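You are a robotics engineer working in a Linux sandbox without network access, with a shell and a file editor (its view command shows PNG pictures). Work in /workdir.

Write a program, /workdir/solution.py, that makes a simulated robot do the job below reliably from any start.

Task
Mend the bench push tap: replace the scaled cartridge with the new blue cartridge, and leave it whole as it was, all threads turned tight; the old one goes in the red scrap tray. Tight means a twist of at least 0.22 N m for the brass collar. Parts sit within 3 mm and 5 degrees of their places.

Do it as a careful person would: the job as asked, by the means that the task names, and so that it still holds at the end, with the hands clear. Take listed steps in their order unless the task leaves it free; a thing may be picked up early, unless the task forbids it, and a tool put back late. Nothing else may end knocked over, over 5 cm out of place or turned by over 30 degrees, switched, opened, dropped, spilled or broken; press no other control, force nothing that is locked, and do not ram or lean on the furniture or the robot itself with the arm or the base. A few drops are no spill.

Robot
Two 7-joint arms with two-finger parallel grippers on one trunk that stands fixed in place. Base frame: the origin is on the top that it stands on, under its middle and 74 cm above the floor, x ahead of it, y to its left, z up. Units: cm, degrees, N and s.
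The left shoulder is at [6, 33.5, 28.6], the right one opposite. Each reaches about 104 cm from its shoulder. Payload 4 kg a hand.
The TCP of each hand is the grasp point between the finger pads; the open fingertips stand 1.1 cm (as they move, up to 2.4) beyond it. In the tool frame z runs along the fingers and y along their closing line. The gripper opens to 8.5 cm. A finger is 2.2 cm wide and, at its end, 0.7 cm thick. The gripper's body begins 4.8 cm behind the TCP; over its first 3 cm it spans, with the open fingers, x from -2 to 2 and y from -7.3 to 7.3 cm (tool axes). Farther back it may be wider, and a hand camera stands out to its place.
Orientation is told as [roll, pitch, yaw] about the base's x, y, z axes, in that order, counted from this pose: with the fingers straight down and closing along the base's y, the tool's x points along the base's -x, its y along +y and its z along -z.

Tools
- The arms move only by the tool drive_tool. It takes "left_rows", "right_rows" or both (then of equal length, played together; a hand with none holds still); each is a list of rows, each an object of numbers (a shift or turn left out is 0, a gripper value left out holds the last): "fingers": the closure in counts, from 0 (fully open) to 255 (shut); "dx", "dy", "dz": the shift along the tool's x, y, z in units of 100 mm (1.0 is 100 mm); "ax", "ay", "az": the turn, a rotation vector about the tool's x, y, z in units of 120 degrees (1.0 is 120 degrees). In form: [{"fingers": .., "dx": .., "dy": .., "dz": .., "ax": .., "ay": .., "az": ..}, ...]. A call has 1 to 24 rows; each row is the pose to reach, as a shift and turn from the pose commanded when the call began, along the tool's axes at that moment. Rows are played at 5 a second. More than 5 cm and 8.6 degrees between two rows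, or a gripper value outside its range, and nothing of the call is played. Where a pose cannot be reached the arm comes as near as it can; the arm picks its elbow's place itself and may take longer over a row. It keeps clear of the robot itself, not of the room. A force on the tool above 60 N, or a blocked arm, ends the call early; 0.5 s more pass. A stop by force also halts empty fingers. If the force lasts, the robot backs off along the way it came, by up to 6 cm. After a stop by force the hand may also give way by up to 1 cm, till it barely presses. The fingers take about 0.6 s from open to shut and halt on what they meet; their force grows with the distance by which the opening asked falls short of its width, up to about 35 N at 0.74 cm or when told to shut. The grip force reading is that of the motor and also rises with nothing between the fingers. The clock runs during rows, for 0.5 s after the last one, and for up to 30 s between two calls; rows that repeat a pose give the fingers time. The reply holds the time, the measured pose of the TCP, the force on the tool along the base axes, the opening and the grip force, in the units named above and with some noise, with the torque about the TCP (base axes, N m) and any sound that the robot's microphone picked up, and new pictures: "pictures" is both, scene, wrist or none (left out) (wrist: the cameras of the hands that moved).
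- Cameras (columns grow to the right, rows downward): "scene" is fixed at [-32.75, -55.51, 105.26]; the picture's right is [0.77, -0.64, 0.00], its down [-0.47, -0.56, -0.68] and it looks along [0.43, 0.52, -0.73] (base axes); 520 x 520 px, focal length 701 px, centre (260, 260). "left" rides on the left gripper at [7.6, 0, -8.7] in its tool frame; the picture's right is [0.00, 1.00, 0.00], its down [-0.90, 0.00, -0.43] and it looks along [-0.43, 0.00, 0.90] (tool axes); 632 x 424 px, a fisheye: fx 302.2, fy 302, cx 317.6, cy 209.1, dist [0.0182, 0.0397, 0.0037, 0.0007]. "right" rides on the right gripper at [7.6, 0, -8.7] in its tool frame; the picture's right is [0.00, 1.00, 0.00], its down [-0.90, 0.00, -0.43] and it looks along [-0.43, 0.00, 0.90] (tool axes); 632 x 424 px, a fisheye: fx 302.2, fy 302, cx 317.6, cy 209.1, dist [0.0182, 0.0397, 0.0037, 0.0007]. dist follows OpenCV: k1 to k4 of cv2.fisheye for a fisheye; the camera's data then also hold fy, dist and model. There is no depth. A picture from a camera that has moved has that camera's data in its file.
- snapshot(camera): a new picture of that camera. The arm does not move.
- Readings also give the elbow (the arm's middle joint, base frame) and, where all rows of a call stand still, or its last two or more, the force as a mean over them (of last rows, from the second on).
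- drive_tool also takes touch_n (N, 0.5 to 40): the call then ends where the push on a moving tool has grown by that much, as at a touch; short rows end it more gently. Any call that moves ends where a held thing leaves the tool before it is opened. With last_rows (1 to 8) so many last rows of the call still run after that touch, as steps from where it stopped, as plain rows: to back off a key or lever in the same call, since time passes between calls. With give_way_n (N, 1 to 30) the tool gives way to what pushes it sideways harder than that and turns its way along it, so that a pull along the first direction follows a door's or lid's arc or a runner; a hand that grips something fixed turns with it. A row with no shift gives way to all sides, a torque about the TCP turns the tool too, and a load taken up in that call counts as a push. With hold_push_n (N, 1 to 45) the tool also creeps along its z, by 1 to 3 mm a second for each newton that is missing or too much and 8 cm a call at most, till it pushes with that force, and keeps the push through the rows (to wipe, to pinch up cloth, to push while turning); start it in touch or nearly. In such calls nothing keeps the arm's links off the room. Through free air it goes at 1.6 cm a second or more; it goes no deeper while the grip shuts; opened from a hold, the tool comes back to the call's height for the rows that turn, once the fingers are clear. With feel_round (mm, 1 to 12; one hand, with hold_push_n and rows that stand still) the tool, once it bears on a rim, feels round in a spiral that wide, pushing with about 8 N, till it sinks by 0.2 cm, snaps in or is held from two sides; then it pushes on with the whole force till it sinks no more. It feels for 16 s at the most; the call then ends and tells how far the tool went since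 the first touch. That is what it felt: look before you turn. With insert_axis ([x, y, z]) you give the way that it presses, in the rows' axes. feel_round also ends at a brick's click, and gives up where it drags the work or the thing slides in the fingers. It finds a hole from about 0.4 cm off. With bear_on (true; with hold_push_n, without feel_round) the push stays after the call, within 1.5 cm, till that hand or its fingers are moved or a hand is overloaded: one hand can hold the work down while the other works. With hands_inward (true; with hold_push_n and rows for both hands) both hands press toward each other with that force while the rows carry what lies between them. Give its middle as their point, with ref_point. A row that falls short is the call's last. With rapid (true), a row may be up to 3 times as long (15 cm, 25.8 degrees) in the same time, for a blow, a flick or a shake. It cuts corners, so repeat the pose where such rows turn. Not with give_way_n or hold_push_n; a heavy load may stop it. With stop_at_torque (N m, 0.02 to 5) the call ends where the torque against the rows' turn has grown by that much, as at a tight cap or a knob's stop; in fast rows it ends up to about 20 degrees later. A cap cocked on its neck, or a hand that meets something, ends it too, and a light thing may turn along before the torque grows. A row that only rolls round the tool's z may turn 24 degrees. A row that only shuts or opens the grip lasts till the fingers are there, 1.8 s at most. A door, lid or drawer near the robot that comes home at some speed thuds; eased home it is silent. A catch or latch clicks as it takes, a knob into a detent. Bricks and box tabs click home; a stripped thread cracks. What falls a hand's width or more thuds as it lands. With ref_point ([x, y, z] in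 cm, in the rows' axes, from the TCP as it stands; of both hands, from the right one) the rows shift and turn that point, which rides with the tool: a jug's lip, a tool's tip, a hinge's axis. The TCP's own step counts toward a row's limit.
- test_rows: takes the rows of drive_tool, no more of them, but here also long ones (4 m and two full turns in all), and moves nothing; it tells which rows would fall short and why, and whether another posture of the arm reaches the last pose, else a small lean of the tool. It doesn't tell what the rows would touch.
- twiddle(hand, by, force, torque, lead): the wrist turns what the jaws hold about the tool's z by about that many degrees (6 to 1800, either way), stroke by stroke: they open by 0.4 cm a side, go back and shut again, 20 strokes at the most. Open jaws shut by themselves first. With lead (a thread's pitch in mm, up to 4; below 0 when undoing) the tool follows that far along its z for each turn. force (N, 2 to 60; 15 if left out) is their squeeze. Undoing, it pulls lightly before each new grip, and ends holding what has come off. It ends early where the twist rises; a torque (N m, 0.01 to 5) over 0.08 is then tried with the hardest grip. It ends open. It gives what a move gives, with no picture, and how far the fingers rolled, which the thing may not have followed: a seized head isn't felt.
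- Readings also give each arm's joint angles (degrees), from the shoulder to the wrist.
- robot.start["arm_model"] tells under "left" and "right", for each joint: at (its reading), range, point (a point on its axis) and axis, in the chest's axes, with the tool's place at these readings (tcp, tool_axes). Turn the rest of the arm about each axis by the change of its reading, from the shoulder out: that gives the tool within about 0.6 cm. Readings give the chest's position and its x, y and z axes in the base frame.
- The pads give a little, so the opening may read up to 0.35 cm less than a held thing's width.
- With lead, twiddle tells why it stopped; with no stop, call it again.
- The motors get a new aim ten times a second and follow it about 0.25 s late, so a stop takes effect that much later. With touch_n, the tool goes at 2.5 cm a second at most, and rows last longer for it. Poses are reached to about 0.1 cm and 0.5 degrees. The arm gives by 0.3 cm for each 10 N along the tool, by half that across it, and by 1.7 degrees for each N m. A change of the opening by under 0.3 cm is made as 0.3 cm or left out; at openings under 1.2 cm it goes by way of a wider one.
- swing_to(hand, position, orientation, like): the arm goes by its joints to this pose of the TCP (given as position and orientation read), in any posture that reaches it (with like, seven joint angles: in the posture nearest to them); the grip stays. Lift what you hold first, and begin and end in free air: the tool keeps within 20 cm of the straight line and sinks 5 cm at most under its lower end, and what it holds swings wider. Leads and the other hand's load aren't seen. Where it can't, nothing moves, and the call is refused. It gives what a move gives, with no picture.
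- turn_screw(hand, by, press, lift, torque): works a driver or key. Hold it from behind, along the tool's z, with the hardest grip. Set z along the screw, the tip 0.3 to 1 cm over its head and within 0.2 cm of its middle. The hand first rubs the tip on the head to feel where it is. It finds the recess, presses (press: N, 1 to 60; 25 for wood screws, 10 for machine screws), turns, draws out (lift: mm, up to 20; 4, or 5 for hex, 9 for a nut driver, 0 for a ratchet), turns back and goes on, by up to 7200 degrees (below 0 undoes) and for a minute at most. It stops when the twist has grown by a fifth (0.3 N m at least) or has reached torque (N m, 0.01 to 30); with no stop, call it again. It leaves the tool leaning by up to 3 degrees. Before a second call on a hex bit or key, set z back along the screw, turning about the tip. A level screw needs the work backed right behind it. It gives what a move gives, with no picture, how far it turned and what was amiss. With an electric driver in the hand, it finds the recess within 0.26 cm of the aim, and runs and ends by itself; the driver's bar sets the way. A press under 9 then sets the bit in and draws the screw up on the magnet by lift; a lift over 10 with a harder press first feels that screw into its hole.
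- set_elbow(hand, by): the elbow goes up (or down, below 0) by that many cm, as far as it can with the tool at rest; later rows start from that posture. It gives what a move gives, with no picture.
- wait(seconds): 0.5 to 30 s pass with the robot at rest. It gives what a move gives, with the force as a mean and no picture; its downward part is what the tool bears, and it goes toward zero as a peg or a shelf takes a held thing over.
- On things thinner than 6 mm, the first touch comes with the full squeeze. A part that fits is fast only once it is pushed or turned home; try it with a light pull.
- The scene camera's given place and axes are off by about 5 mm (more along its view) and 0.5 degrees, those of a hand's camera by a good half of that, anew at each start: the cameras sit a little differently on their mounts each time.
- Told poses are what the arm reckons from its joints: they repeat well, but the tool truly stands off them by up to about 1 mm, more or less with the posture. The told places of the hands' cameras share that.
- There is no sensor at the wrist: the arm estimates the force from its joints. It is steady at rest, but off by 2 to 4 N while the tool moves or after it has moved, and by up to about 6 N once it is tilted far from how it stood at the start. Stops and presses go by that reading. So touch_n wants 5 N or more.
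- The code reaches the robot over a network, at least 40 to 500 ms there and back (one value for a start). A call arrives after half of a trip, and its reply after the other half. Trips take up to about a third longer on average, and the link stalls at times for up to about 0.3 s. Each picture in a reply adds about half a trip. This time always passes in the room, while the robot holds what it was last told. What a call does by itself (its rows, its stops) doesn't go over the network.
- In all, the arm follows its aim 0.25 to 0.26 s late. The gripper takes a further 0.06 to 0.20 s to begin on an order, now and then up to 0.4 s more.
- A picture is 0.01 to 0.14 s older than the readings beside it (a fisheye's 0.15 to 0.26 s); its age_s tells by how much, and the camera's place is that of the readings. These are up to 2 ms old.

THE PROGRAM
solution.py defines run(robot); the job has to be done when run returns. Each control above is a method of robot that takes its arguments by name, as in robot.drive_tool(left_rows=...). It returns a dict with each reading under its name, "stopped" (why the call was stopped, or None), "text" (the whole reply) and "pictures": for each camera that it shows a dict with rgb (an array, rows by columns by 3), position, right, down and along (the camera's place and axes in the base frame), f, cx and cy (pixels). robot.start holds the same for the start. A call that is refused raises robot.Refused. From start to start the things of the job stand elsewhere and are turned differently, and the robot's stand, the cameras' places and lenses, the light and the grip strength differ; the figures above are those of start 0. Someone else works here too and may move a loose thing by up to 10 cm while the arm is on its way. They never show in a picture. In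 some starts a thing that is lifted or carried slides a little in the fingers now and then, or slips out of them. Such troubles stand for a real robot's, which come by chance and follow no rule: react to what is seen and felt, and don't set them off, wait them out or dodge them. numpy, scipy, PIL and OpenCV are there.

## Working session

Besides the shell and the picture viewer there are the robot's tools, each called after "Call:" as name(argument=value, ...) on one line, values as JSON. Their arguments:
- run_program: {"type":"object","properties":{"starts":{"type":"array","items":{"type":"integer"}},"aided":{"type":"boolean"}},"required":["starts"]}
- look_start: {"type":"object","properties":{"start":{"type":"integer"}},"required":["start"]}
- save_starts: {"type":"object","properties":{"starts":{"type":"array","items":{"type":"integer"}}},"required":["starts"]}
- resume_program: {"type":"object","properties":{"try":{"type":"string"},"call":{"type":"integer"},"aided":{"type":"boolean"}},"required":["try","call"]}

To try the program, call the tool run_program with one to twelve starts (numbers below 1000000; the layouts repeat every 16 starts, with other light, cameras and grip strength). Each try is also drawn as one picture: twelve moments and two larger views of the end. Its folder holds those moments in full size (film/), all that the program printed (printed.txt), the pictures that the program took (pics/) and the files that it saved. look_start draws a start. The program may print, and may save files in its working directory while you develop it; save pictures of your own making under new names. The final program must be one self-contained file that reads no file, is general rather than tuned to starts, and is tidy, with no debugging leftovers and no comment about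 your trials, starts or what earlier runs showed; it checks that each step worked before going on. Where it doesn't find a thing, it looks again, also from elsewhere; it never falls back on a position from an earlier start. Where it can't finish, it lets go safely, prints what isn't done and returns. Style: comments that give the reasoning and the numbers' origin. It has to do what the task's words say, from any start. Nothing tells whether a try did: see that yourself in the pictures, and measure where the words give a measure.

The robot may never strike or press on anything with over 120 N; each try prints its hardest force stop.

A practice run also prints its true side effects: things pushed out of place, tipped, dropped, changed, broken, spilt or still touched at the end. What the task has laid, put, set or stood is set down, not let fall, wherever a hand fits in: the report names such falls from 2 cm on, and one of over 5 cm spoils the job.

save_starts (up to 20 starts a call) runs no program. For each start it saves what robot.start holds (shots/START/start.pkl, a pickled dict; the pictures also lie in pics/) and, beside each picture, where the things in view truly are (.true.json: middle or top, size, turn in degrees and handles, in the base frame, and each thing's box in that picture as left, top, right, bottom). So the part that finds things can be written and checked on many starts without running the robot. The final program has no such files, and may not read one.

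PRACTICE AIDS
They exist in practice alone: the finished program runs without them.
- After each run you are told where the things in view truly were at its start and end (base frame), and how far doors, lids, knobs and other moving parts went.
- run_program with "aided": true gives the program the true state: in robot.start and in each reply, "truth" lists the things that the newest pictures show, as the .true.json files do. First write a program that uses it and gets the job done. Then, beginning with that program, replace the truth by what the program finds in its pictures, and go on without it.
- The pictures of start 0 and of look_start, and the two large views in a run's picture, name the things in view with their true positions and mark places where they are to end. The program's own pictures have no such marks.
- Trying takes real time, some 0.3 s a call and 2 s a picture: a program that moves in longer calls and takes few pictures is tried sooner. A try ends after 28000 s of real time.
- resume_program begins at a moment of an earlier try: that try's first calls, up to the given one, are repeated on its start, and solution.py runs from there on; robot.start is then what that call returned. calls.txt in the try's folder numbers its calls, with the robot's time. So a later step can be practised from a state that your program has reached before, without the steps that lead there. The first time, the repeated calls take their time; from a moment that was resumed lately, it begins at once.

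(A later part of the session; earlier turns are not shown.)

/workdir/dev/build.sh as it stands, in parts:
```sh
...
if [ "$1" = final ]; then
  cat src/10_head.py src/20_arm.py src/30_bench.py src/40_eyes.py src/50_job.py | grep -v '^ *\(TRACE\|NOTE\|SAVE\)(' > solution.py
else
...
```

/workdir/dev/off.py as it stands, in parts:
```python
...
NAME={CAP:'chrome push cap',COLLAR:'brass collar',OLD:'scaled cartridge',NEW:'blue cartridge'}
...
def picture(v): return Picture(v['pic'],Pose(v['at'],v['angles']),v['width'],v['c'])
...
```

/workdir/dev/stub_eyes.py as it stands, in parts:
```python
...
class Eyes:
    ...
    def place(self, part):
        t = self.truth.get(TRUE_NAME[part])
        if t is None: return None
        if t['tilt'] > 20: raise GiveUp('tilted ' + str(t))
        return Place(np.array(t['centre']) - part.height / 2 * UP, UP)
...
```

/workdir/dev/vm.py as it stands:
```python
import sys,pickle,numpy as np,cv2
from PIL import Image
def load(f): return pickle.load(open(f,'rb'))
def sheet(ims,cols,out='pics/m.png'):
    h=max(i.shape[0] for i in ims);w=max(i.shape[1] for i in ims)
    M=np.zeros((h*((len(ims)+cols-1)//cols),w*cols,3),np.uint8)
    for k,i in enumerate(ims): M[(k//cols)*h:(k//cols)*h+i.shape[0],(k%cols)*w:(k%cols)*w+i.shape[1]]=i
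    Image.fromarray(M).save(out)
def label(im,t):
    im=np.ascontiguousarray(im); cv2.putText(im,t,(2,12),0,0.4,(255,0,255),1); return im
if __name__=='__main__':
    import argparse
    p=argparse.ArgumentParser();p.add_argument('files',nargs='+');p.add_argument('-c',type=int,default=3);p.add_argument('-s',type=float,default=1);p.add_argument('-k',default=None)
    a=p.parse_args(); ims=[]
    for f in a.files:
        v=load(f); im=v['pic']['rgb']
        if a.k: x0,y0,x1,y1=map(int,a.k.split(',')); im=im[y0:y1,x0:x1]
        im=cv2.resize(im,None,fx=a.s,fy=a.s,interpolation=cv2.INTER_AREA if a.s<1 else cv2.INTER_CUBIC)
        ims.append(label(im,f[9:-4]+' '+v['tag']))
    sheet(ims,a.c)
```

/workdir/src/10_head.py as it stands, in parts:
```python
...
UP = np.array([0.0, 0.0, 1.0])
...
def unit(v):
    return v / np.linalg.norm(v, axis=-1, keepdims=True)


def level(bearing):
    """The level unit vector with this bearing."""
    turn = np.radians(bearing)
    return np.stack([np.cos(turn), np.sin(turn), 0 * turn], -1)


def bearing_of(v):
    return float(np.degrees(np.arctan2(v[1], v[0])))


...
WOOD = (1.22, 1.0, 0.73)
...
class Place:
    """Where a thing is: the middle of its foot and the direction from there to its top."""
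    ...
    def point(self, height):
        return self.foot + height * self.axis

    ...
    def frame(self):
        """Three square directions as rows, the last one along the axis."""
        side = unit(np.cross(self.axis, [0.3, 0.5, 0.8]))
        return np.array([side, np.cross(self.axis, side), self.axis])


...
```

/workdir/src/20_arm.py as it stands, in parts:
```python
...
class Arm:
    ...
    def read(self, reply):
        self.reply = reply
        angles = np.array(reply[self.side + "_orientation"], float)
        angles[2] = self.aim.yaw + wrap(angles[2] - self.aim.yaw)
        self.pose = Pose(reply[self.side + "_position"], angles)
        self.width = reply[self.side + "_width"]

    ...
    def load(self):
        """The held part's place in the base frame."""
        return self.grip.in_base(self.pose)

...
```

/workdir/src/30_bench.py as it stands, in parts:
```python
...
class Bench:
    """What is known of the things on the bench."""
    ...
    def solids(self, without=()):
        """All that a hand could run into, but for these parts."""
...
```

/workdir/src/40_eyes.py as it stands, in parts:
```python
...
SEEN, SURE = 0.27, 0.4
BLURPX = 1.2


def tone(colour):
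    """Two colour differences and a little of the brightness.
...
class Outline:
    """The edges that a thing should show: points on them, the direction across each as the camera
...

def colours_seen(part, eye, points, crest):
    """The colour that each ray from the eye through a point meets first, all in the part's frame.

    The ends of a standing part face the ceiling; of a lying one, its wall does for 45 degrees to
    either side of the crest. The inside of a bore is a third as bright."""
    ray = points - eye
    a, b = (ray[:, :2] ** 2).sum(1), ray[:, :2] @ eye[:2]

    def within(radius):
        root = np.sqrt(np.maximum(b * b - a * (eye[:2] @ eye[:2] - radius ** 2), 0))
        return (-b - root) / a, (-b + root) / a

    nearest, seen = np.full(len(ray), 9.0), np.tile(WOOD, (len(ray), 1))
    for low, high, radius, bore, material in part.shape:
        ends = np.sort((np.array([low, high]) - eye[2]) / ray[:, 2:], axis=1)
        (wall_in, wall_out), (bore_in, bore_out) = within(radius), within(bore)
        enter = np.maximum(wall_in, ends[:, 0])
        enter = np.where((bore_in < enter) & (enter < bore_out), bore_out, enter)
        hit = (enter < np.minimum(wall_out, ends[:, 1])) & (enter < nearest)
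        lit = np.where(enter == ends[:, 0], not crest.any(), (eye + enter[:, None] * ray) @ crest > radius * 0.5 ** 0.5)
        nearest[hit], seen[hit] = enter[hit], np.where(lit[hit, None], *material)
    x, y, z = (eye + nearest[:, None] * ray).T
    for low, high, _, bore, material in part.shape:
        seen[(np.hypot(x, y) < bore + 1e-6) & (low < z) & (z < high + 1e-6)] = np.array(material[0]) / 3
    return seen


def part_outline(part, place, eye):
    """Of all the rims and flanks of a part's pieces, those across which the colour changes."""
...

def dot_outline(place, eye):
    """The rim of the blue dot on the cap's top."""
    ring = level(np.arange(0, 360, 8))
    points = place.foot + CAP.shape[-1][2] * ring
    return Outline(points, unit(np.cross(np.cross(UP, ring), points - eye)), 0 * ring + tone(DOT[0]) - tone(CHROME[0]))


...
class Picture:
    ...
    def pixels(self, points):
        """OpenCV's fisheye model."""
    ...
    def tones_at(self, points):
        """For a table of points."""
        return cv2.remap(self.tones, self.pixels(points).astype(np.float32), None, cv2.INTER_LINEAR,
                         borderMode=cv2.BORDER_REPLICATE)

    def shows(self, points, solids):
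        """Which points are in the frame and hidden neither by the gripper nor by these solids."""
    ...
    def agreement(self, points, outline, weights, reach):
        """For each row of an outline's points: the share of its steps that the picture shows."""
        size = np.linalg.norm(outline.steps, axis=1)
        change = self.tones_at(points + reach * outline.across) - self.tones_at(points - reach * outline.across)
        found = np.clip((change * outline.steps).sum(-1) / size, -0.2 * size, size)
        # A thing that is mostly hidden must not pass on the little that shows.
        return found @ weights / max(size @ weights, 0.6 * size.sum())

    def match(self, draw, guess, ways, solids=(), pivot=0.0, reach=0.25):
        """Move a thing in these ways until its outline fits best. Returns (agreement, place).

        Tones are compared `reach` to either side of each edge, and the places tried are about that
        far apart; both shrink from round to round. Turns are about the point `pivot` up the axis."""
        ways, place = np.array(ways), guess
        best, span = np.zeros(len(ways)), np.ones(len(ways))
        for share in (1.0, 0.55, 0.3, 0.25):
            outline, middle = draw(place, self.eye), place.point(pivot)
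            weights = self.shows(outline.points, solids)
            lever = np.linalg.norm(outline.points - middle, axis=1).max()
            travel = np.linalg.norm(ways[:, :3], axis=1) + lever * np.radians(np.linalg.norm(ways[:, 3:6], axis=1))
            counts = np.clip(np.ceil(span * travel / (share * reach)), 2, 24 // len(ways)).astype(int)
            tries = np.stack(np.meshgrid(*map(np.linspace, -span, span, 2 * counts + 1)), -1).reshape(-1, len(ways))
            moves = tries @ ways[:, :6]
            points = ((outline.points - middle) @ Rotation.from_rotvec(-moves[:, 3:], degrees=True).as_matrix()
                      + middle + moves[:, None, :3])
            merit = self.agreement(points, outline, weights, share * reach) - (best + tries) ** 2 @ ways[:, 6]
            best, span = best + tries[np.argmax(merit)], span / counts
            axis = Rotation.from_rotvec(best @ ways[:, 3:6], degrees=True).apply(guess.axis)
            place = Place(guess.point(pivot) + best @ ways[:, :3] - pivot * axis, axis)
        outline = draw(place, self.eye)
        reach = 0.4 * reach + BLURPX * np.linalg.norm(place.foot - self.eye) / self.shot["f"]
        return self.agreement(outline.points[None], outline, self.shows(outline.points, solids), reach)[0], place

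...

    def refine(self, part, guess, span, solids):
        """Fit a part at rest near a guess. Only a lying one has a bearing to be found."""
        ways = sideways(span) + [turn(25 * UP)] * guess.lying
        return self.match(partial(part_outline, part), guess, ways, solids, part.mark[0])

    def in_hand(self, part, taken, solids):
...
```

```bash
cd /workdir; cat > dev/t_fp3.py <<'E'
exec(open('dev/off.py').read())
res=pickle.load(open('/tmp/fp.pkl','rb')); P={p.name:p for p in NAME}
def feats(pic,part,pl,b):
    sol=b.solids([part]); o=part_outline(part,pl,pic.eye); w=pic.shows(o.points,sol); d=np.linalg.norm(pl.foot-pic.eye)/302
    q=float(pic.agreement(o.points[None],o,w,0.1+1.5*d)[0]); mass=np.linalg.norm(o.steps,axis=1)@w
    # area: rays through a grid square to the line of sight
    mid=pl.point(part.height/2); F=Place(mid,unit(mid-pic.eye)).frame(); g=np.arange(-3.6,3.7,0.2); G=mid+np.stack(np.meshgrid(g,g),-1).reshape(-1,2)@F[:2]
    fr=pl.frame(); eye=fr@(pic.eye-pl.foot); crest=unit(level(bearing_of(eye))+level(bearing_of(fr@UP)))*pl.lying
    col=colours_seen(part,eye,(G-pl.foot)@fr.T,crest); ins=(col!=WOOD).any(1); vis=pic.shows(G,sol)
    obs=pic.tones_at(G[None])[0]; k=ins&vis
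    dm=np.linalg.norm(obs-tone(col),axis=1); dw=np.linalg.norm(obs-tone(WOOD),axis=1)
    like=np.exp(-(dm[k]/0.25)**2).mean() if k.any() else 0
    like2=np.exp(-(dm[k]/0.15)**2).mean() if k.any() else 0
    gain=(np.exp(-(dm[k]/0.15)**2)-np.exp(-(dw[k]/0.15)**2)).sum()*0.04
    return [q,mass,like,like2,gain]
D=[]
for r in res:
    b=Bench(); b.tap=Place(np.array([19,-1,0.]),level(180.)); b.tray=Place(np.array([15,19,0.]),level(-87.)); b.leaflet=Place(*r['leaf']); b.places={P[k]:Place(*v) for k,v in r['places'].items()}
    pic=picture(r['v']); C=sorted(r['C'],key=lambda c:-c[1]); C=[c for k in('true','pose','false') for c in [c for c in C if c[0]==k][:3]]
    D.append(dict(part=r['part'],tilt=r['tilt'],id=r['id'],K=[c[0] for c in C],T=[Place(c[2],c[3]).tilt for c in C],Z=[c[2][2] for c in C],F=np.array([feats(pic,P[r['part']],Place(c[2],c[3]),b) for c in C]).reshape(-1,5)))
pickle.dump(D,open('/tmp/fp3.pkl','wb'))
E
cat > dev/t_fp4.py <<'E'
import pickle,numpy as np
np.set_printoptions(precision=2,suppress=True,linewidth=200)
D=pickle.load(open('/tmp/fp3.pkl','rb'))
V={'q':lambda F:F[:,0],'q*sqrtmass':lambda F:F[:,0]*np.sqrt(F[:,1]/50),'q*like':lambda F:F[:,0]*F[:,2],'q*sqrtlike':lambda F:F[:,0]*np.sqrt(F[:,2]),'q*like2':lambda F:F[:,0]*F[:,3],'gain':lambda F:F[:,4]/10,'q*gain':lambda F:F[:,0]*np.sqrt(np.maximum(F[:,4],0)/5)}
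for part in sorted({d['part'] for d in D}):
    print(part)
    for name,f in V.items():
        tr=[];fa=[];pose=0;fw=0;n=0
        for d in D:
            if d['part']!=part or not len(d['K']): continue
            s=f(d['F']);K=np.array(d['K']); g=lambda k:s[K==k].max() if (K==k).any() else -9
            if g('false')>-9: fa.append(g('false'))
            if g('true')>-9: n+=1; tr.append(g('true')); pose+=g('pose')>g('true'); fw+=g('false')>g('true')
        print(f'  {name:11s} n{n} pose wins {pose} false wins {fw} true',np.percentile(tr,[0,10,30,50]),'false',np.percentile(fa,[100,90,70,50]))
E
python dev/t_fp3.py; python dev/t_fp4.py
```

```text
blue cartridge
  q           n44 pose wins 1 false wins 0 true [0.36 0.58 0.65 0.67] false [0.42 0.26 0.2  0.15]
  q*sqrtmass  n44 pose wins 1 false wins 0 true [0.32 0.8  0.9  0.93] false [0.51 0.34 0.23 0.18]
  q*like      n44 pose wins 0 false wins 0 true [0.   0.23 0.32 0.35] false [0.21 0.06 0.02 0.01]
  q*sqrtlike  n44 pose wins 0 false wins 0 true [0.   0.37 0.45 0.48] false [0.3  0.12 0.07 0.04]
  q*like2     n44 pose wins 1 false wins 0 true [0.   0.13 0.18 0.21] false [0.12 0.03 0.01 0.  ]
  gain        n44 pose wins 2 false wins 0 true [0.   0.12 0.26 0.31] false [ 0.29  0.07 -0.03 -0.06]
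  q*gain      n44 pose wins 0 false wins 0 true [0.   0.33 0.51 0.55] false [0.32 0.08 0.   0.  ]
brass collar
  q           n21 pose wins 7 false wins 1 true [0.3  0.45 0.52 0.57] false [0.49 0.34 0.31 0.3 ]
  q*sqrtmass  n21 pose wins 9 false wins 1 true [0.18 0.47 0.51 0.57] false [0.54 0.32 0.28 0.27]
  q*like      n21 pose wins 6 false wins 0 true [0.14 0.23 0.25 0.31] false [0.23 0.11 0.02 0.01]
  q*sqrtlike  n21 pose wins 6 false wins 0 true [0.2  0.32 0.35 0.43] false [0.33 0.18 0.08 0.06]
  q*like2     n21 pose wins 7 false wins 0 true [0.06 0.09 0.12 0.14] false [0.13 0.04 0.01 0.  ]
  gain        n21 pose wins 4 false wins 0 true [0.06 0.13 0.23 0.29] false [ 0.37  0.01 -0.07 -0.1 ]
  q*gain      n21 pose wins 5 false wins 0 true [0.1  0.27 0.34 0.42] false [0.33 0.03 0.   0.  ]
chrome cap
  q           n25 pose wins 1 false wins 1 true [0.35 0.42 0.51 0.63] false [0.41 0.35 0.29 0.25]
  q*sqrtmass  n25 pose wins 0 false wins 0 true [0.36 0.42 0.52 0.56] false [0.36 0.34 0.26 0.22]
  q*like      n25 pose wins 1 false wins 0 true [0.24 0.31 0.39 0.53] false [0.26 0.2  0.15 0.12]
  q*sqrtlike  n25 pose wins 1 false wins 0 true [0.29 0.37 0.45 0.57] false [0.32 0.23 0.19 0.17]
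  q*like2     n25 pose wins 1 false wins 0 true [0.2  0.24 0.31 0.42] false [0.2  0.17 0.12 0.08]
  gain        n25 pose wins 1 false wins 1 true [0.73 0.78 0.87 1.08] false [1.26 0.82 0.59 0.22]
  q*gain      n25 pose wins 0 false wins 0 true [0.5  0.62 0.82 1.01] false [0.4  0.29 0.22 0.14]
scaled cartridge
  q           n30 pose wins 6 false wins 14 true [0.25 0.31 0.37 0.4 ] false [0.54 0.47 0.42 0.39]
  q*sqrtmass  n30 pose wins 3 false wins 7 true [0.19 0.23 0.27 0.29] false [0.31 0.28 0.25 0.22]
  q*like      n30 pose wins 5 false wins 1 true [0.22 0.25 0.29 0.33] false [0.37 0.34 0.26 0.2 ]
  q*sqrtlike  n30 pose wins 5 false wins 3 true [0.23 0.28 0.34 0.35] false [0.44 0.37 0.32 0.28]
  q*like2     n30 pose wins 5 false wins 0 true [0.15 0.18 0.21 0.25] false [0.26 0.26 0.18 0.11]
  gain        n30 pose wins 3 false wins 1 true [0.   0.06 0.09 0.13] false [0.08 0.05 0.02 0.01]
  q*gain      n30 pose wins 1 false wins 2 true [0.03 0.11 0.17 0.21] false [0.15 0.12 0.07 0.04]
```

```bash
cd /workdir; cat > dev/t_fp5.py <<'E'
exec(open('dev/off.py').read())
res=pickle.load(open('/tmp/fp.pkl','rb')); D=pickle.load(open('/tmp/fp3.pkl','rb')); ims=[]
for r,d in zip(res,D):
    if r['part']!='brass collar' or 'true' not in d['K']: continue
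    pic=picture(r['v']); c=max([c for c in r['C'] if c[0]=='true'],key=lambda c:c[1]); pl=Place(c[2],c[3]); mid=pl.point(1.05)
    u=pic.pixels(mid[None])[0]; h=int(302*3/np.linalg.norm(mid-pic.eye))
    im=cv2.resize(cv2.getRectSubPix(r['v']['pic']['rgb'],(2*h,2*h),tuple(map(float,u))),(170,170),interpolation=cv2.INTER_CUBIC)
    K=np.array(d['K']); s=d['F'][:,0]*np.sqrt(d['F'][:,2]); k=np.argmax(np.where(K=='pose',s,-1))
    ims.append(label(im,f"{r['id'][4:]} t{r['tilt']} {s[K=='true'].max():.2f} t{d['T'][k]:.0f} {s[k]:.2f}"))
sheet(ims,7)
E
python dev/t_fp5.py
```

```text
(no output)
```

View /workdir/pics/m.png

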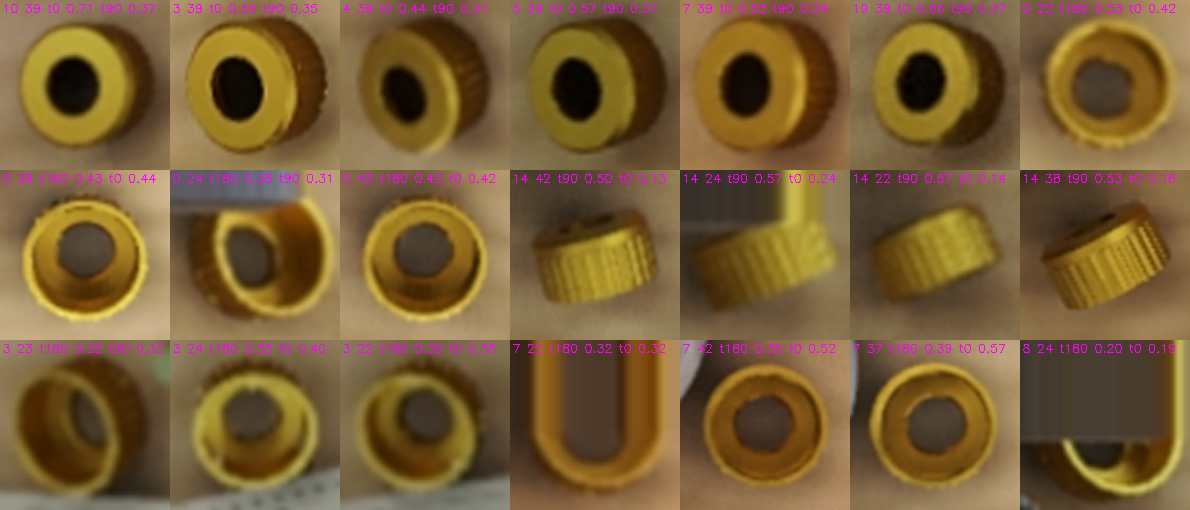

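```bash
cd /workdir; python - <<'E'
s=open('src/40_eyes.py').read()
a=s.index('def colours_seen'); b=s.index('def dot_outline')
s=s[:a]+'''def crest(place, eye):
    """The bearing, in a lying part's frame, of the line of its wall that mirrors the ceiling into the eye."""
    frame = place.frame()
    return bearing_of(level(bearing_of(frame @ (eye - place.foot))) + level(bearing_of(frame @ UP)))


def colours_seen(part, place, eye, points):
    """The colour that each ray from the eye through a point meets first.

    The ends of a standing part face the ceiling; of a lying one, its wall does for 45 degrees to
    either side of the crest. A bore is nearly black inside, unless its wide end faces up."""
    frame, top = place.frame(), level(crest(place, eye))
    eye, ray = frame @ (eye - place.foot), (points - eye) @ frame.T
    a, b = (ray[:, :2] ** 2).sum(1), ray[:, :2] @ eye[:2]

    def within(radius):
        root = np.sqrt(np.maximum(b * b - a * (eye[:2] @ eye[:2] - radius ** 2), 0))
        return (-b - root) / a, (-b + root) / a

    nearest, mouth, seen = np.full(len(ray), np.inf), np.full(len(ray), np.inf), np.tile(WOOD, (len(ray), 1))
    for low, high, radius, bore, material in part.shape:
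        first, last = np.sort((np.array([low, high]) - eye[2]) / ray[:, 2:], axis=1).T
        (wall_in, wall_out), (bore_in, bore_out) = within(radius), within(bore)
        in_bore = (bore_in < first) & (first < bore_out)
        mouth = np.where(in_bore, np.minimum(mouth, first), mouth)
        enter = np.where(in_bore, bore_out, np.maximum(wall_in, first))
        hit = (enter < np.minimum(wall_out, last)) & (enter < nearest)
        lit = np.where(enter == first, not place.lying, place.lying & ((eye + enter[:, None] * ray) @ top > 0.7071 * radius))
        nearest[hit], seen[hit] = enter[hit], np.where(lit[hit, None], *material)
    seen[mouth < nearest] *= 0.6 if place.tilt > 135 else 0.08
    return seen


def part_outline(part, place, eye):
    """Of all the rims and flanks of a part's pieces, those across which the colour changes."""
    frame, top = place.frame(), crest(place, eye)
    toward = frame @ (eye - place.foot)
    points, tangents = [], []
    for low, high, outer, bore, _ in part.shape:
        for radius in filter(None, (outer, bore)):
            ring = level(np.arange(0, 360, 14 / radius))
            points += [radius * ring + low * UP, radius * ring + high * UP]
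            tangents += [np.cross(UP, ring)] * 2
        graze = np.degrees(np.arccos(min(outer / np.hypot(*toward[:2]), 1)))
        heights = np.arange(low + 0.12, high, 0.25)[:, None] * UP
        for bearing in (bearing_of(toward) - graze, bearing_of(toward) + graze, top - 45, top + 45):
            points.append(outer * level(bearing) + heights)
            tangents.append(0 * heights + UP)
    points = place.foot + np.vstack(points) @ frame
    across = unit(np.cross(np.vstack(tangents) @ frame, points - eye))
    ahead, behind = (tone(colours_seen(part, place, eye, points + nudge * across)) for nudge in (0.003, -0.003))
    edge = (ahead != behind).any(1)
    return Outline(points[edge], across[edge], (ahead - behind)[edge])


'''+s[b:]
s=s.replace('''        reach = 0.4 * reach + BLURPX * np.linalg''','''        reach = 0.4 * reach + 1.5 * np.linalg''').replace('BLURPX = 1.2\n','')
s=s.replace('''        reach = 0.4 * reach + 1.5 *''','''        # The lens blurs an edge over a pixel and a half.
        reach = 0.4 * reach + 1.5 *''')
s=s.replace('''        return self.match(partial(part_outline, part), guess, ways, solids, part.mark[0])
''','''        agreement, place = self.match(partial(part_outline, part), guess, ways, solids, part.mark[0])
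        return agreement * np.sqrt(self.likeness(part, place, solids)), place
''')
s=s.replace('''    def refine(''','''    def likeness(self, part, place, solids):
        """The share of the area within a part's outline that has about the expected tone."""
        middle, steps = place.point(part.height / 2), np.arange(-3.6, 3.7, 0.3)
        grid = middle + np.array(list(product(steps, steps))) @ Place(middle, unit(middle - self.eye)).frame()[:2]
        colours = colours_seen(part, place, self.eye, grid)
        inside = (colours != WOOD).any(1)
        off = np.linalg.norm(self.tones_at(grid[None, inside])[0] - tone(colours[inside]), axis=1)
        shown = self.shows(grid[inside] + part.radius * unit(self.eye - middle), solids)
        return np.exp(-(off / 0.25) ** 2) @ shown / max(shown.sum(), 1)

    def refine(''')
open('src/40_eyes.py','w').write(s)
E
cat > dev/t_fp6.py <<'E'
import pickle,numpy as np
np.set_printoptions(precision=2,suppress=True,linewidth=200)
res=pickle.load(open('/tmp/fp.pkl','rb'))
for part in sorted({d['part'] for d in res}):
    tr=[];ly=[];fa=[];pw=[];fw=[]
    for d in res:
        if d['part']!=part: continue
        g=lambda k:max([float(c[1]) for c in d['C'] if c[0]==k],default=-9)
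        if g('false')>-9: fa.append(g('false'))
        if g('true')>-9:
            (tr if d['tilt']<45 else ly).append(g('true'))
            if g('pose')>g('true'): pw.append((d['id'][4:],d['tilt'],round(g('pose'),2),round(g('true'),2)))
            if g('false')>g('true'): fw.append((d['id'][4:],round(g('false'),2),round(g('true'),2)))
    print(part,'standing',len(tr),np.percentile(tr,[0,10,50]),'fallen',len(ly),np.percentile(ly,[0,10,50]),'false',np.percentile(fa,[100,90,50]),'\n  pose wins',pw,'\n  false wins',fw)
E
time timeout 578 python dev/t_fp.py; python dev/t_fp6.py
```

```text
blue cartridge standing 24 [0.29 0.36 0.49] fallen 20 [0.27 0.43 0.47] false [0.3  0.28 0.22] 
  pose wins [] 
  false wins []
brass collar standing 6 [0.41 0.45 0.57] fallen 15 [0.2  0.32 0.4 ] false [0.37 0.3  0.18] 
  pose wins [('7 42', 180, 0.38, 0.36), ('7 37', 180, 0.41, 0.39)] 
  false wins []
chrome cap standing 10 [0.7  0.73 0.78] fallen 15 [0.25 0.3  0.38] false [0.31 0.23 0.16] 
  pose wins [('0 17', 90, 0.25, 0.25), ('12 18', 180, 0.35, 0.31), ('7 18', 90, 0.38, 0.34)] 
  false wins []
scaled cartridge standing 7 [0.29 0.31 0.34] fallen 23 [0.23 0.28 0.36] false [0.41 0.35 0.29] 
  pose wins [('0 27', 84, 0.3, 0.25), ('14 29', 84, 0.37, 0.3), ('3 28', 84, 0.34, 0.23), ('3 27', 84, 0.42, 0.35), ('7 29', 84, 0.33, 0.28), ('9 28', 84, 0.3, 0.3)] 
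  false wins [('14 29', 0.3, 0.3), ('7 29', 0.35, 0.28)]
real	3m49.226s
user	6m29.953s
sys	0m24.060s
```

```bash
cd /workdir; ls; cat dev/build.sh; wc -l src/*; cat src/10_head.py src/20_arm.py
```

```text
dev
pics
runs
shots
solution.py
src
src_aided
start0
#!/bin/sh
# build.sh dev [extra file] | final
cd /workdir
if [ "$1" = final ]; then
  cat src/10_head.py src/20_arm.py src/30_bench.py src/40_eyes.py src/50_job.py | grep -v '^ *\(TRACE\|NOTE\|SAVE\)(' > solution.py
else
  cat src/10_head.py dev/trace.py src/20_arm.py src/30_bench.py src/40_eyes.py src/50_job.py $2 > solution.py
fi
python -c "import ast;ast.parse(open('solution.py').read())"; wc -l solution.py
  144 src/10_head.py
  173 src/20_arm.py
  253 src/30_bench.py
  321 src/40_eyes.py
  424 src/50_job.py
 1315 total
"""Mend the bench push tap: cap off, collar off, cartridges swapped, collar tight, cap on.

Everything is found with the hand cameras, by laying a drawn outline over the picture. The cap and
the collar wait on the bench beside the tap, and each move is checked by touch or by another look.

Lengths are in cm, angles in degrees, and places in the base frame unless a name says otherwise.
"""
from dataclasses import dataclass
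from functools import partial
from itertools import islice, product

import cv2
import numpy as np
from scipy.optimize import least_squares
from scipy.spatial.transform import Rotation

UP = np.array([0.0, 0.0, 1.0])


class GiveUp(Exception):
    """A step cannot be done; the message says why."""


class Mishap(Exception):
    """A step went wrong in a way that another go may mend; the message says how."""


def unit(v):
    return v / np.linalg.norm(v, axis=-1, keepdims=True)


def level(bearing):
    """The level unit vector with this bearing."""
    turn = np.radians(bearing)
    return np.stack([np.cos(turn), np.sin(turn), 0 * turn], -1)


def bearing_of(v):
    return float(np.degrees(np.arctan2(v[1], v[0])))


def wrap(degrees):
    return (degrees + 180.0) % 360.0 - 180.0


def level_distance(a, b):
    return float(np.linalg.norm((a - b)[:2]))


# ----------------------------------------------------------------------------------- the parts

# Colours as the hand cameras show them, in units of the green of the bench's wood. A material has
# two: where it faces the ceiling, and where it faces sideways (there, metal mirrors the wood).
WOOD = (1.22, 1.0, 0.73)
PAPER, RED, PLATE_BLUE = (1.27, 1.25, 1.15), (1.35, 0.44, 0.4), (0.5, 0.8, 1.13)
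CHROME = (1.3, 1.3, 1.3), (0.95, 0.75, 0.52)
BEVEL = CHROME[0], CHROME[0]
DOT = (0.55, 0.75, 1.3), (0.35, 0.4, 0.7)
BRASS = (1.45, 1.15, 0.38), (0.65, 0.42, 0.16)
BLUE = (0.22, 0.43, 0.95), (0.2, 0.27, 0.55)
SCALE = (0.85, 0.66, 0.4), (0.55, 0.4, 0.24)
VERDIGRIS = (0.7, 0.8, 0.5), (0.45, 0.45, 0.27)


@dataclass(frozen=True)
class Part:
    """A round part of the tap. Heights count from its foot; all were measured in pictures."""
    name: str
    shape: tuple        # its pieces: low, high, outer radius, bore radius, material
    grip_width: float   # what the fingers read when they hold it
    tips_z: float       # how far down its side the fingertips go
    opening: float      # the opening to come down with
    seat_z: float       # its foot's height over the bench when it is home in the tap
    mark: tuple         # the patch of colour that gives it away: height, radius, colour
    lying_tilt: float = 90.0

    @property
    def height(self):
        return self.shape[-1][1]

    @property
    def radius(self):
        return max(piece[2] for piece in self.shape)


def cartridge(name, body, stem, mark):
    """Only the neck stands out of the tap, so the tips stay 0.2 over the flange. Lying, it rests on
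    the flange and the barrel's end, which lifts the stem by 6 degrees."""
    shape = ((0.1, 3.5, 1.2, 0, body), (3.5, 3.75, 1.55, 0, body), (3.75, 5.25, 0.9, 0, body),
             (5.25, 6.27, 0.4, 0, stem))
    return Part(name, shape, 1.8, 3.95, 3.8, 7.4, mark, 84.0)


CAP = Part("chrome cap", ((0, 4.7, 2.4, 2.1, CHROME), (4.7, 5.07, 2.15, 0, BEVEL), (5.07, 5.1, 0.8, 0, DOT)),
           4.75, 1.45, 6.8, 9.5, (2.8, 2.0, CHROME[0]))
# The wider tap body is right under the collar, so the tips stay 0.2 over its foot.
COLLAR = Part("brass collar", ((0.05, 1.85, 2.02, 1.7, BRASS), (1.85, 2.1, 1.88, 0.98, BRASS)),
              3.98, 0.2, 6.0, 9.6, (1.05, 1.8, BRASS[0]))
OLD = cartridge("scaled cartridge", SCALE, VERDIGRIS, (5.8, 0.45, VERDIGRIS[0]))
NEW = cartridge("blue cartridge", BLUE, BRASS, (2.8, 1.3, BLUE[0]))

NECK_TOP = 10.9     # of the tap's threaded neck
PITCH = 0.15        # of its right-hand thread
THREAD = 1080.0     # three turns from where the collar takes to its seat


@dataclass
class Place:
    """Where a thing is: the middle of its foot and the direction from there to its top."""
    foot: np.ndarray
    axis: np.ndarray

    @property
    def tilt(self):
        return float(np.degrees(np.arccos(np.clip(self.axis[2], -1, 1))))

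    @property
    def lying(self):
        return 45 < self.tilt < 135

    def point(self, height):
        return self.foot + height * self.axis

    def in_tool(self, pose):
        return Place((self.foot - pose.at) @ pose.axes, self.axis @ pose.axes)

    def in_base(self, pose):
        return Place(pose.at + pose.axes @ self.foot, pose.axes @ self.axis)

    def differs(self, other):
        """By more than the open fingers leave room for, or by more than about 8 degrees."""
        return np.linalg.norm(self.point(1.5) - other.point(1.5)) + 5 * np.linalg.norm(self.axis - other.axis) > 0.7

    def frame(self):
        """Three square directions as rows, the last one along the axis."""
        side = unit(np.cross(self.axis, [0.3, 0.5, 0.8]))
        return np.array([side, np.cross(self.axis, side), self.axis])


def resting(part, ground, tilt=0.0, bearing=0.0):
    """A part at rest with its middle over a point of the ground, its top tilted toward a bearing."""
    axis = np.sin(np.radians(tilt)) * level(bearing) + np.cos(np.radians(tilt)) * UP
    height = part.radius if abs(axis[2]) < 0.5 else part.height / 2
    return Place(ground + height * UP - part.height / 2 * axis, axis)


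# ------------------------------------------------------------------------------------ the arms

FINGERS_DOWN = np.diag([-1.0, 1.0, -1.0])   # the tool's axes at roll = pitch = yaw = 0
WIDEST = 8.5
CAMERA = np.array([7.6, 0.0, -8.7])     # in the tool frame


@dataclass
class Pose:
    """A pose of the TCP. Its yaw is not wrapped, so it also tells how far the wrist is wound."""
    at: np.ndarray
    angles: np.ndarray

    def __post_init__(self):
        self.at = np.array(self.at, float)
        self.angles = np.array(self.angles, float)
        self.axes = Rotation.from_euler("xyz", self.angles, degrees=True).as_matrix() @ FINGERS_DOWN

    @property
    def yaw(self):
        return self.angles[2]

    def shifted(self, by):
        return Pose(self.at + by, self.angles)

    def at_height(self, z):
        return Pose([self.at[0], self.at[1], z], self.angles)

    def turned(self, by, rise=0.0):
        return Pose(self.at + rise * UP, self.angles + [0, 0, by])

    def toward(self, other, share):
        return Pose(self.at + share * (other.at - self.at),
                    self.angles + share * (other.angles - self.angles))


def between(a, b, step, turn_step):
    """Poses from a (left out) to b, at most these steps apart."""
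    count = max(np.linalg.norm(b.at - a.at) / step, np.linalg.norm(b.angles - a.angles) / turn_step, 1)
    count = int(np.ceil(count))
    return [a.toward(b, k / count) for k in range(1, count + 1)]


def tip_reach(opening):
    """How far the fingertips stand beyond the TCP: they swing on links 5.7 long, from 1.1 to 2.4."""
    return 1.1 + 0.92 * (np.sqrt(5.715 ** 2 - (opening / 2 - 0.49) ** 2) - 4.304)


class Arm:
    """One arm, moved to poses in the base frame."""

    def __init__(self, robot, side):
        self.robot, self.side = robot, side
        self.sign = 1.0 if side == "left" else -1.0
        model = robot.start["arm_model"][side]
        self.shoulder = np.array(model["point"][1]) + robot.start["chest position"]
        self.hand_length = np.linalg.norm(np.subtract(model["tcp"], model["point"][5]))
        self.aim = Pose(robot.start[side + "_position"], robot.start[side + "_orientation"])
        self.camera_error = np.zeros(6)
        self.held = None    # the part in the fingers
        self.taken = self.grip = None   # its place in the tool frame when it was gripped, and now
        self.read(robot.start)

    def read(self, reply):
        self.reply = reply
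        angles = np.array(reply[self.side + "_orientation"], float)
        angles[2] = self.aim.yaw + wrap(angles[2] - self.aim.yaw)
        self.pose = Pose(reply[self.side + "_position"], angles)
        self.width = reply[self.side + "_width"]

    @property
    def load(self):
        """The held part's place in the base frame."""
        return self.grip.in_base(self.pose)

    def heard(self, sound):
        return any(line.startswith("heard") and sound in line for line in self.reply["text"].splitlines())

    def look(self):
        self.read(self.robot.wait(seconds=0.5))     # a picture is up to 0.26 s old, and must show the hand at rest
        reply = self.robot.snapshot(camera=self.side)
        SAVE(self, reply)
        return Picture(reply["pictures"][self.side], self.pose, self.width, self.camera_error)

    def rows(self, poses):
        rows = []
        for pose in poses:
            shift = self.aim.axes.T @ (pose.at - self.aim.at) / 10
            turn = Rotation.from_matrix(self.aim.axes.T @ pose.axes).as_rotvec(degrees=True) / 120
            rows.append(dict(zip(("dx", "dy", "dz", "ax", "ay", "az"), map(float, (*shift, *turn)))))
        return rows

    def play(self, poses, **options):
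        """Drive through closely spaced poses. Returns why it stopped early, or None."""
        while poses:
            # Rows count from the aim at the call's start: keep each call under half a turn.
            count = 1
            while count < min(len(poses), 24) and abs(poses[count].yaw - self.aim.yaw) < 170:
                count += 1
            reply = self.robot.drive_tool(**{self.side + "_rows": self.rows(poses[:count])}, **options)
            self.aim, poses = poses[count - 1], poses[count:]
            self.read(reply)
            stopped = reply["stopped"] or ("out of reach" if "out of reach" in reply["text"] else None)
            if stopped or "hold_push_n" in options:
                self.aim = self.pose
            TRACE(self, "play", options)
            # Even a cartridge that has slid down to its stem keeps the fingers 0.8 apart.
            if self.held and (self.width < 0.4 or "left the tool" in (stopped or "")):
                self.held = None
                raise Mishap("it slipped out of the fingers")
            if stopped:
                return stopped
        return None

    def go(self, *waypoints, step=3.0, turn_step=8.0, **options):
        """Straight lines through the waypoints, resting at each so that no corner is cut."""
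        poses, last = [], self.aim
        for point in waypoints:
            poses += between(last, point, step, turn_step) + [point]
            last = point
        return self.play(poses[:-1], **options)

    def feel(self, goal, newtons=8.0):
        """Creep to the goal. True if something was touched on the way."""
        return self.go(goal, step=0.5, touch_n=newtons) is not None

    def settle(self, goal):
        """Go to a near pose in free air, then make up for what the joints' friction leaves over."""
        self.go(goal, step=1.0)
        for _ in range(2):
            if np.linalg.norm((self.pose.at - goal.at)[:2]) < 0.05 and np.abs(self.pose.angles - goal.angles).max() < 0.4:
                break
            self.aim = self.aim.toward(self.pose, 0.7)
            self.go(goal)

    def can_go(self, *waypoints):
        """Ask the robot whether these straight lines are in reach and clear of itself."""
        poses, last = [], self.aim
        for point in waypoints:
            poses += between(last, point, 40.0, 80.0)
            last = point
        return "every row is in reach" in self.robot.test_rows(**{self.side + "_rows": self.rows(poses)})["text"]

    def fingers(self, opening):
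        """Set the opening; 0 is the hardest grip."""
        self.held = None
        self.read(self.robot.drive_tool(**{self.side + "_rows": [{"fingers": 255 * (1 - opening / WIDEST)}]}))
        TRACE(self, "fingers", opening)

    def grasp(self, part):
        """Shut the fingers. True if they stopped at this part's width."""
        self.fingers(0)
        self.held = part if abs(self.width - part.grip_width) < 0.25 else None
        return self.held is not None

    def winding(self, pose):
        """The last joint's angle with the elbow upright: 180 where the camera faces the shoulder."""
        reach = pose.at - self.hand_length * pose.axes[:, 2] - self.shoulder
        return 180 + self.sign * (np.degrees(np.arctan2(reach[1], reach[0])) - pose.yaw)

    def reaches(self, pose):
        """The elbow folds to 145 degrees, which keeps the wrist 24.3 from the shoulder, and near
        the last joint's end (175) the arm swings its elbow down among the things on the bench."""
        reach = pose.at - self.hand_length * pose.axes[:, 2] - self.shoulder
        return 25.3 < np.linalg.norm(reach) < 70 and abs(self.winding(pose)) < 150

    def yaw_for(self, at, winding):
        return self.sign * (self.winding(Pose(at, [0, 0, 0])) - winding)

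    def yaws(self, at):
        return [self.yaw_for(at, winding) for winding in range(-135, 136, 15)]
```

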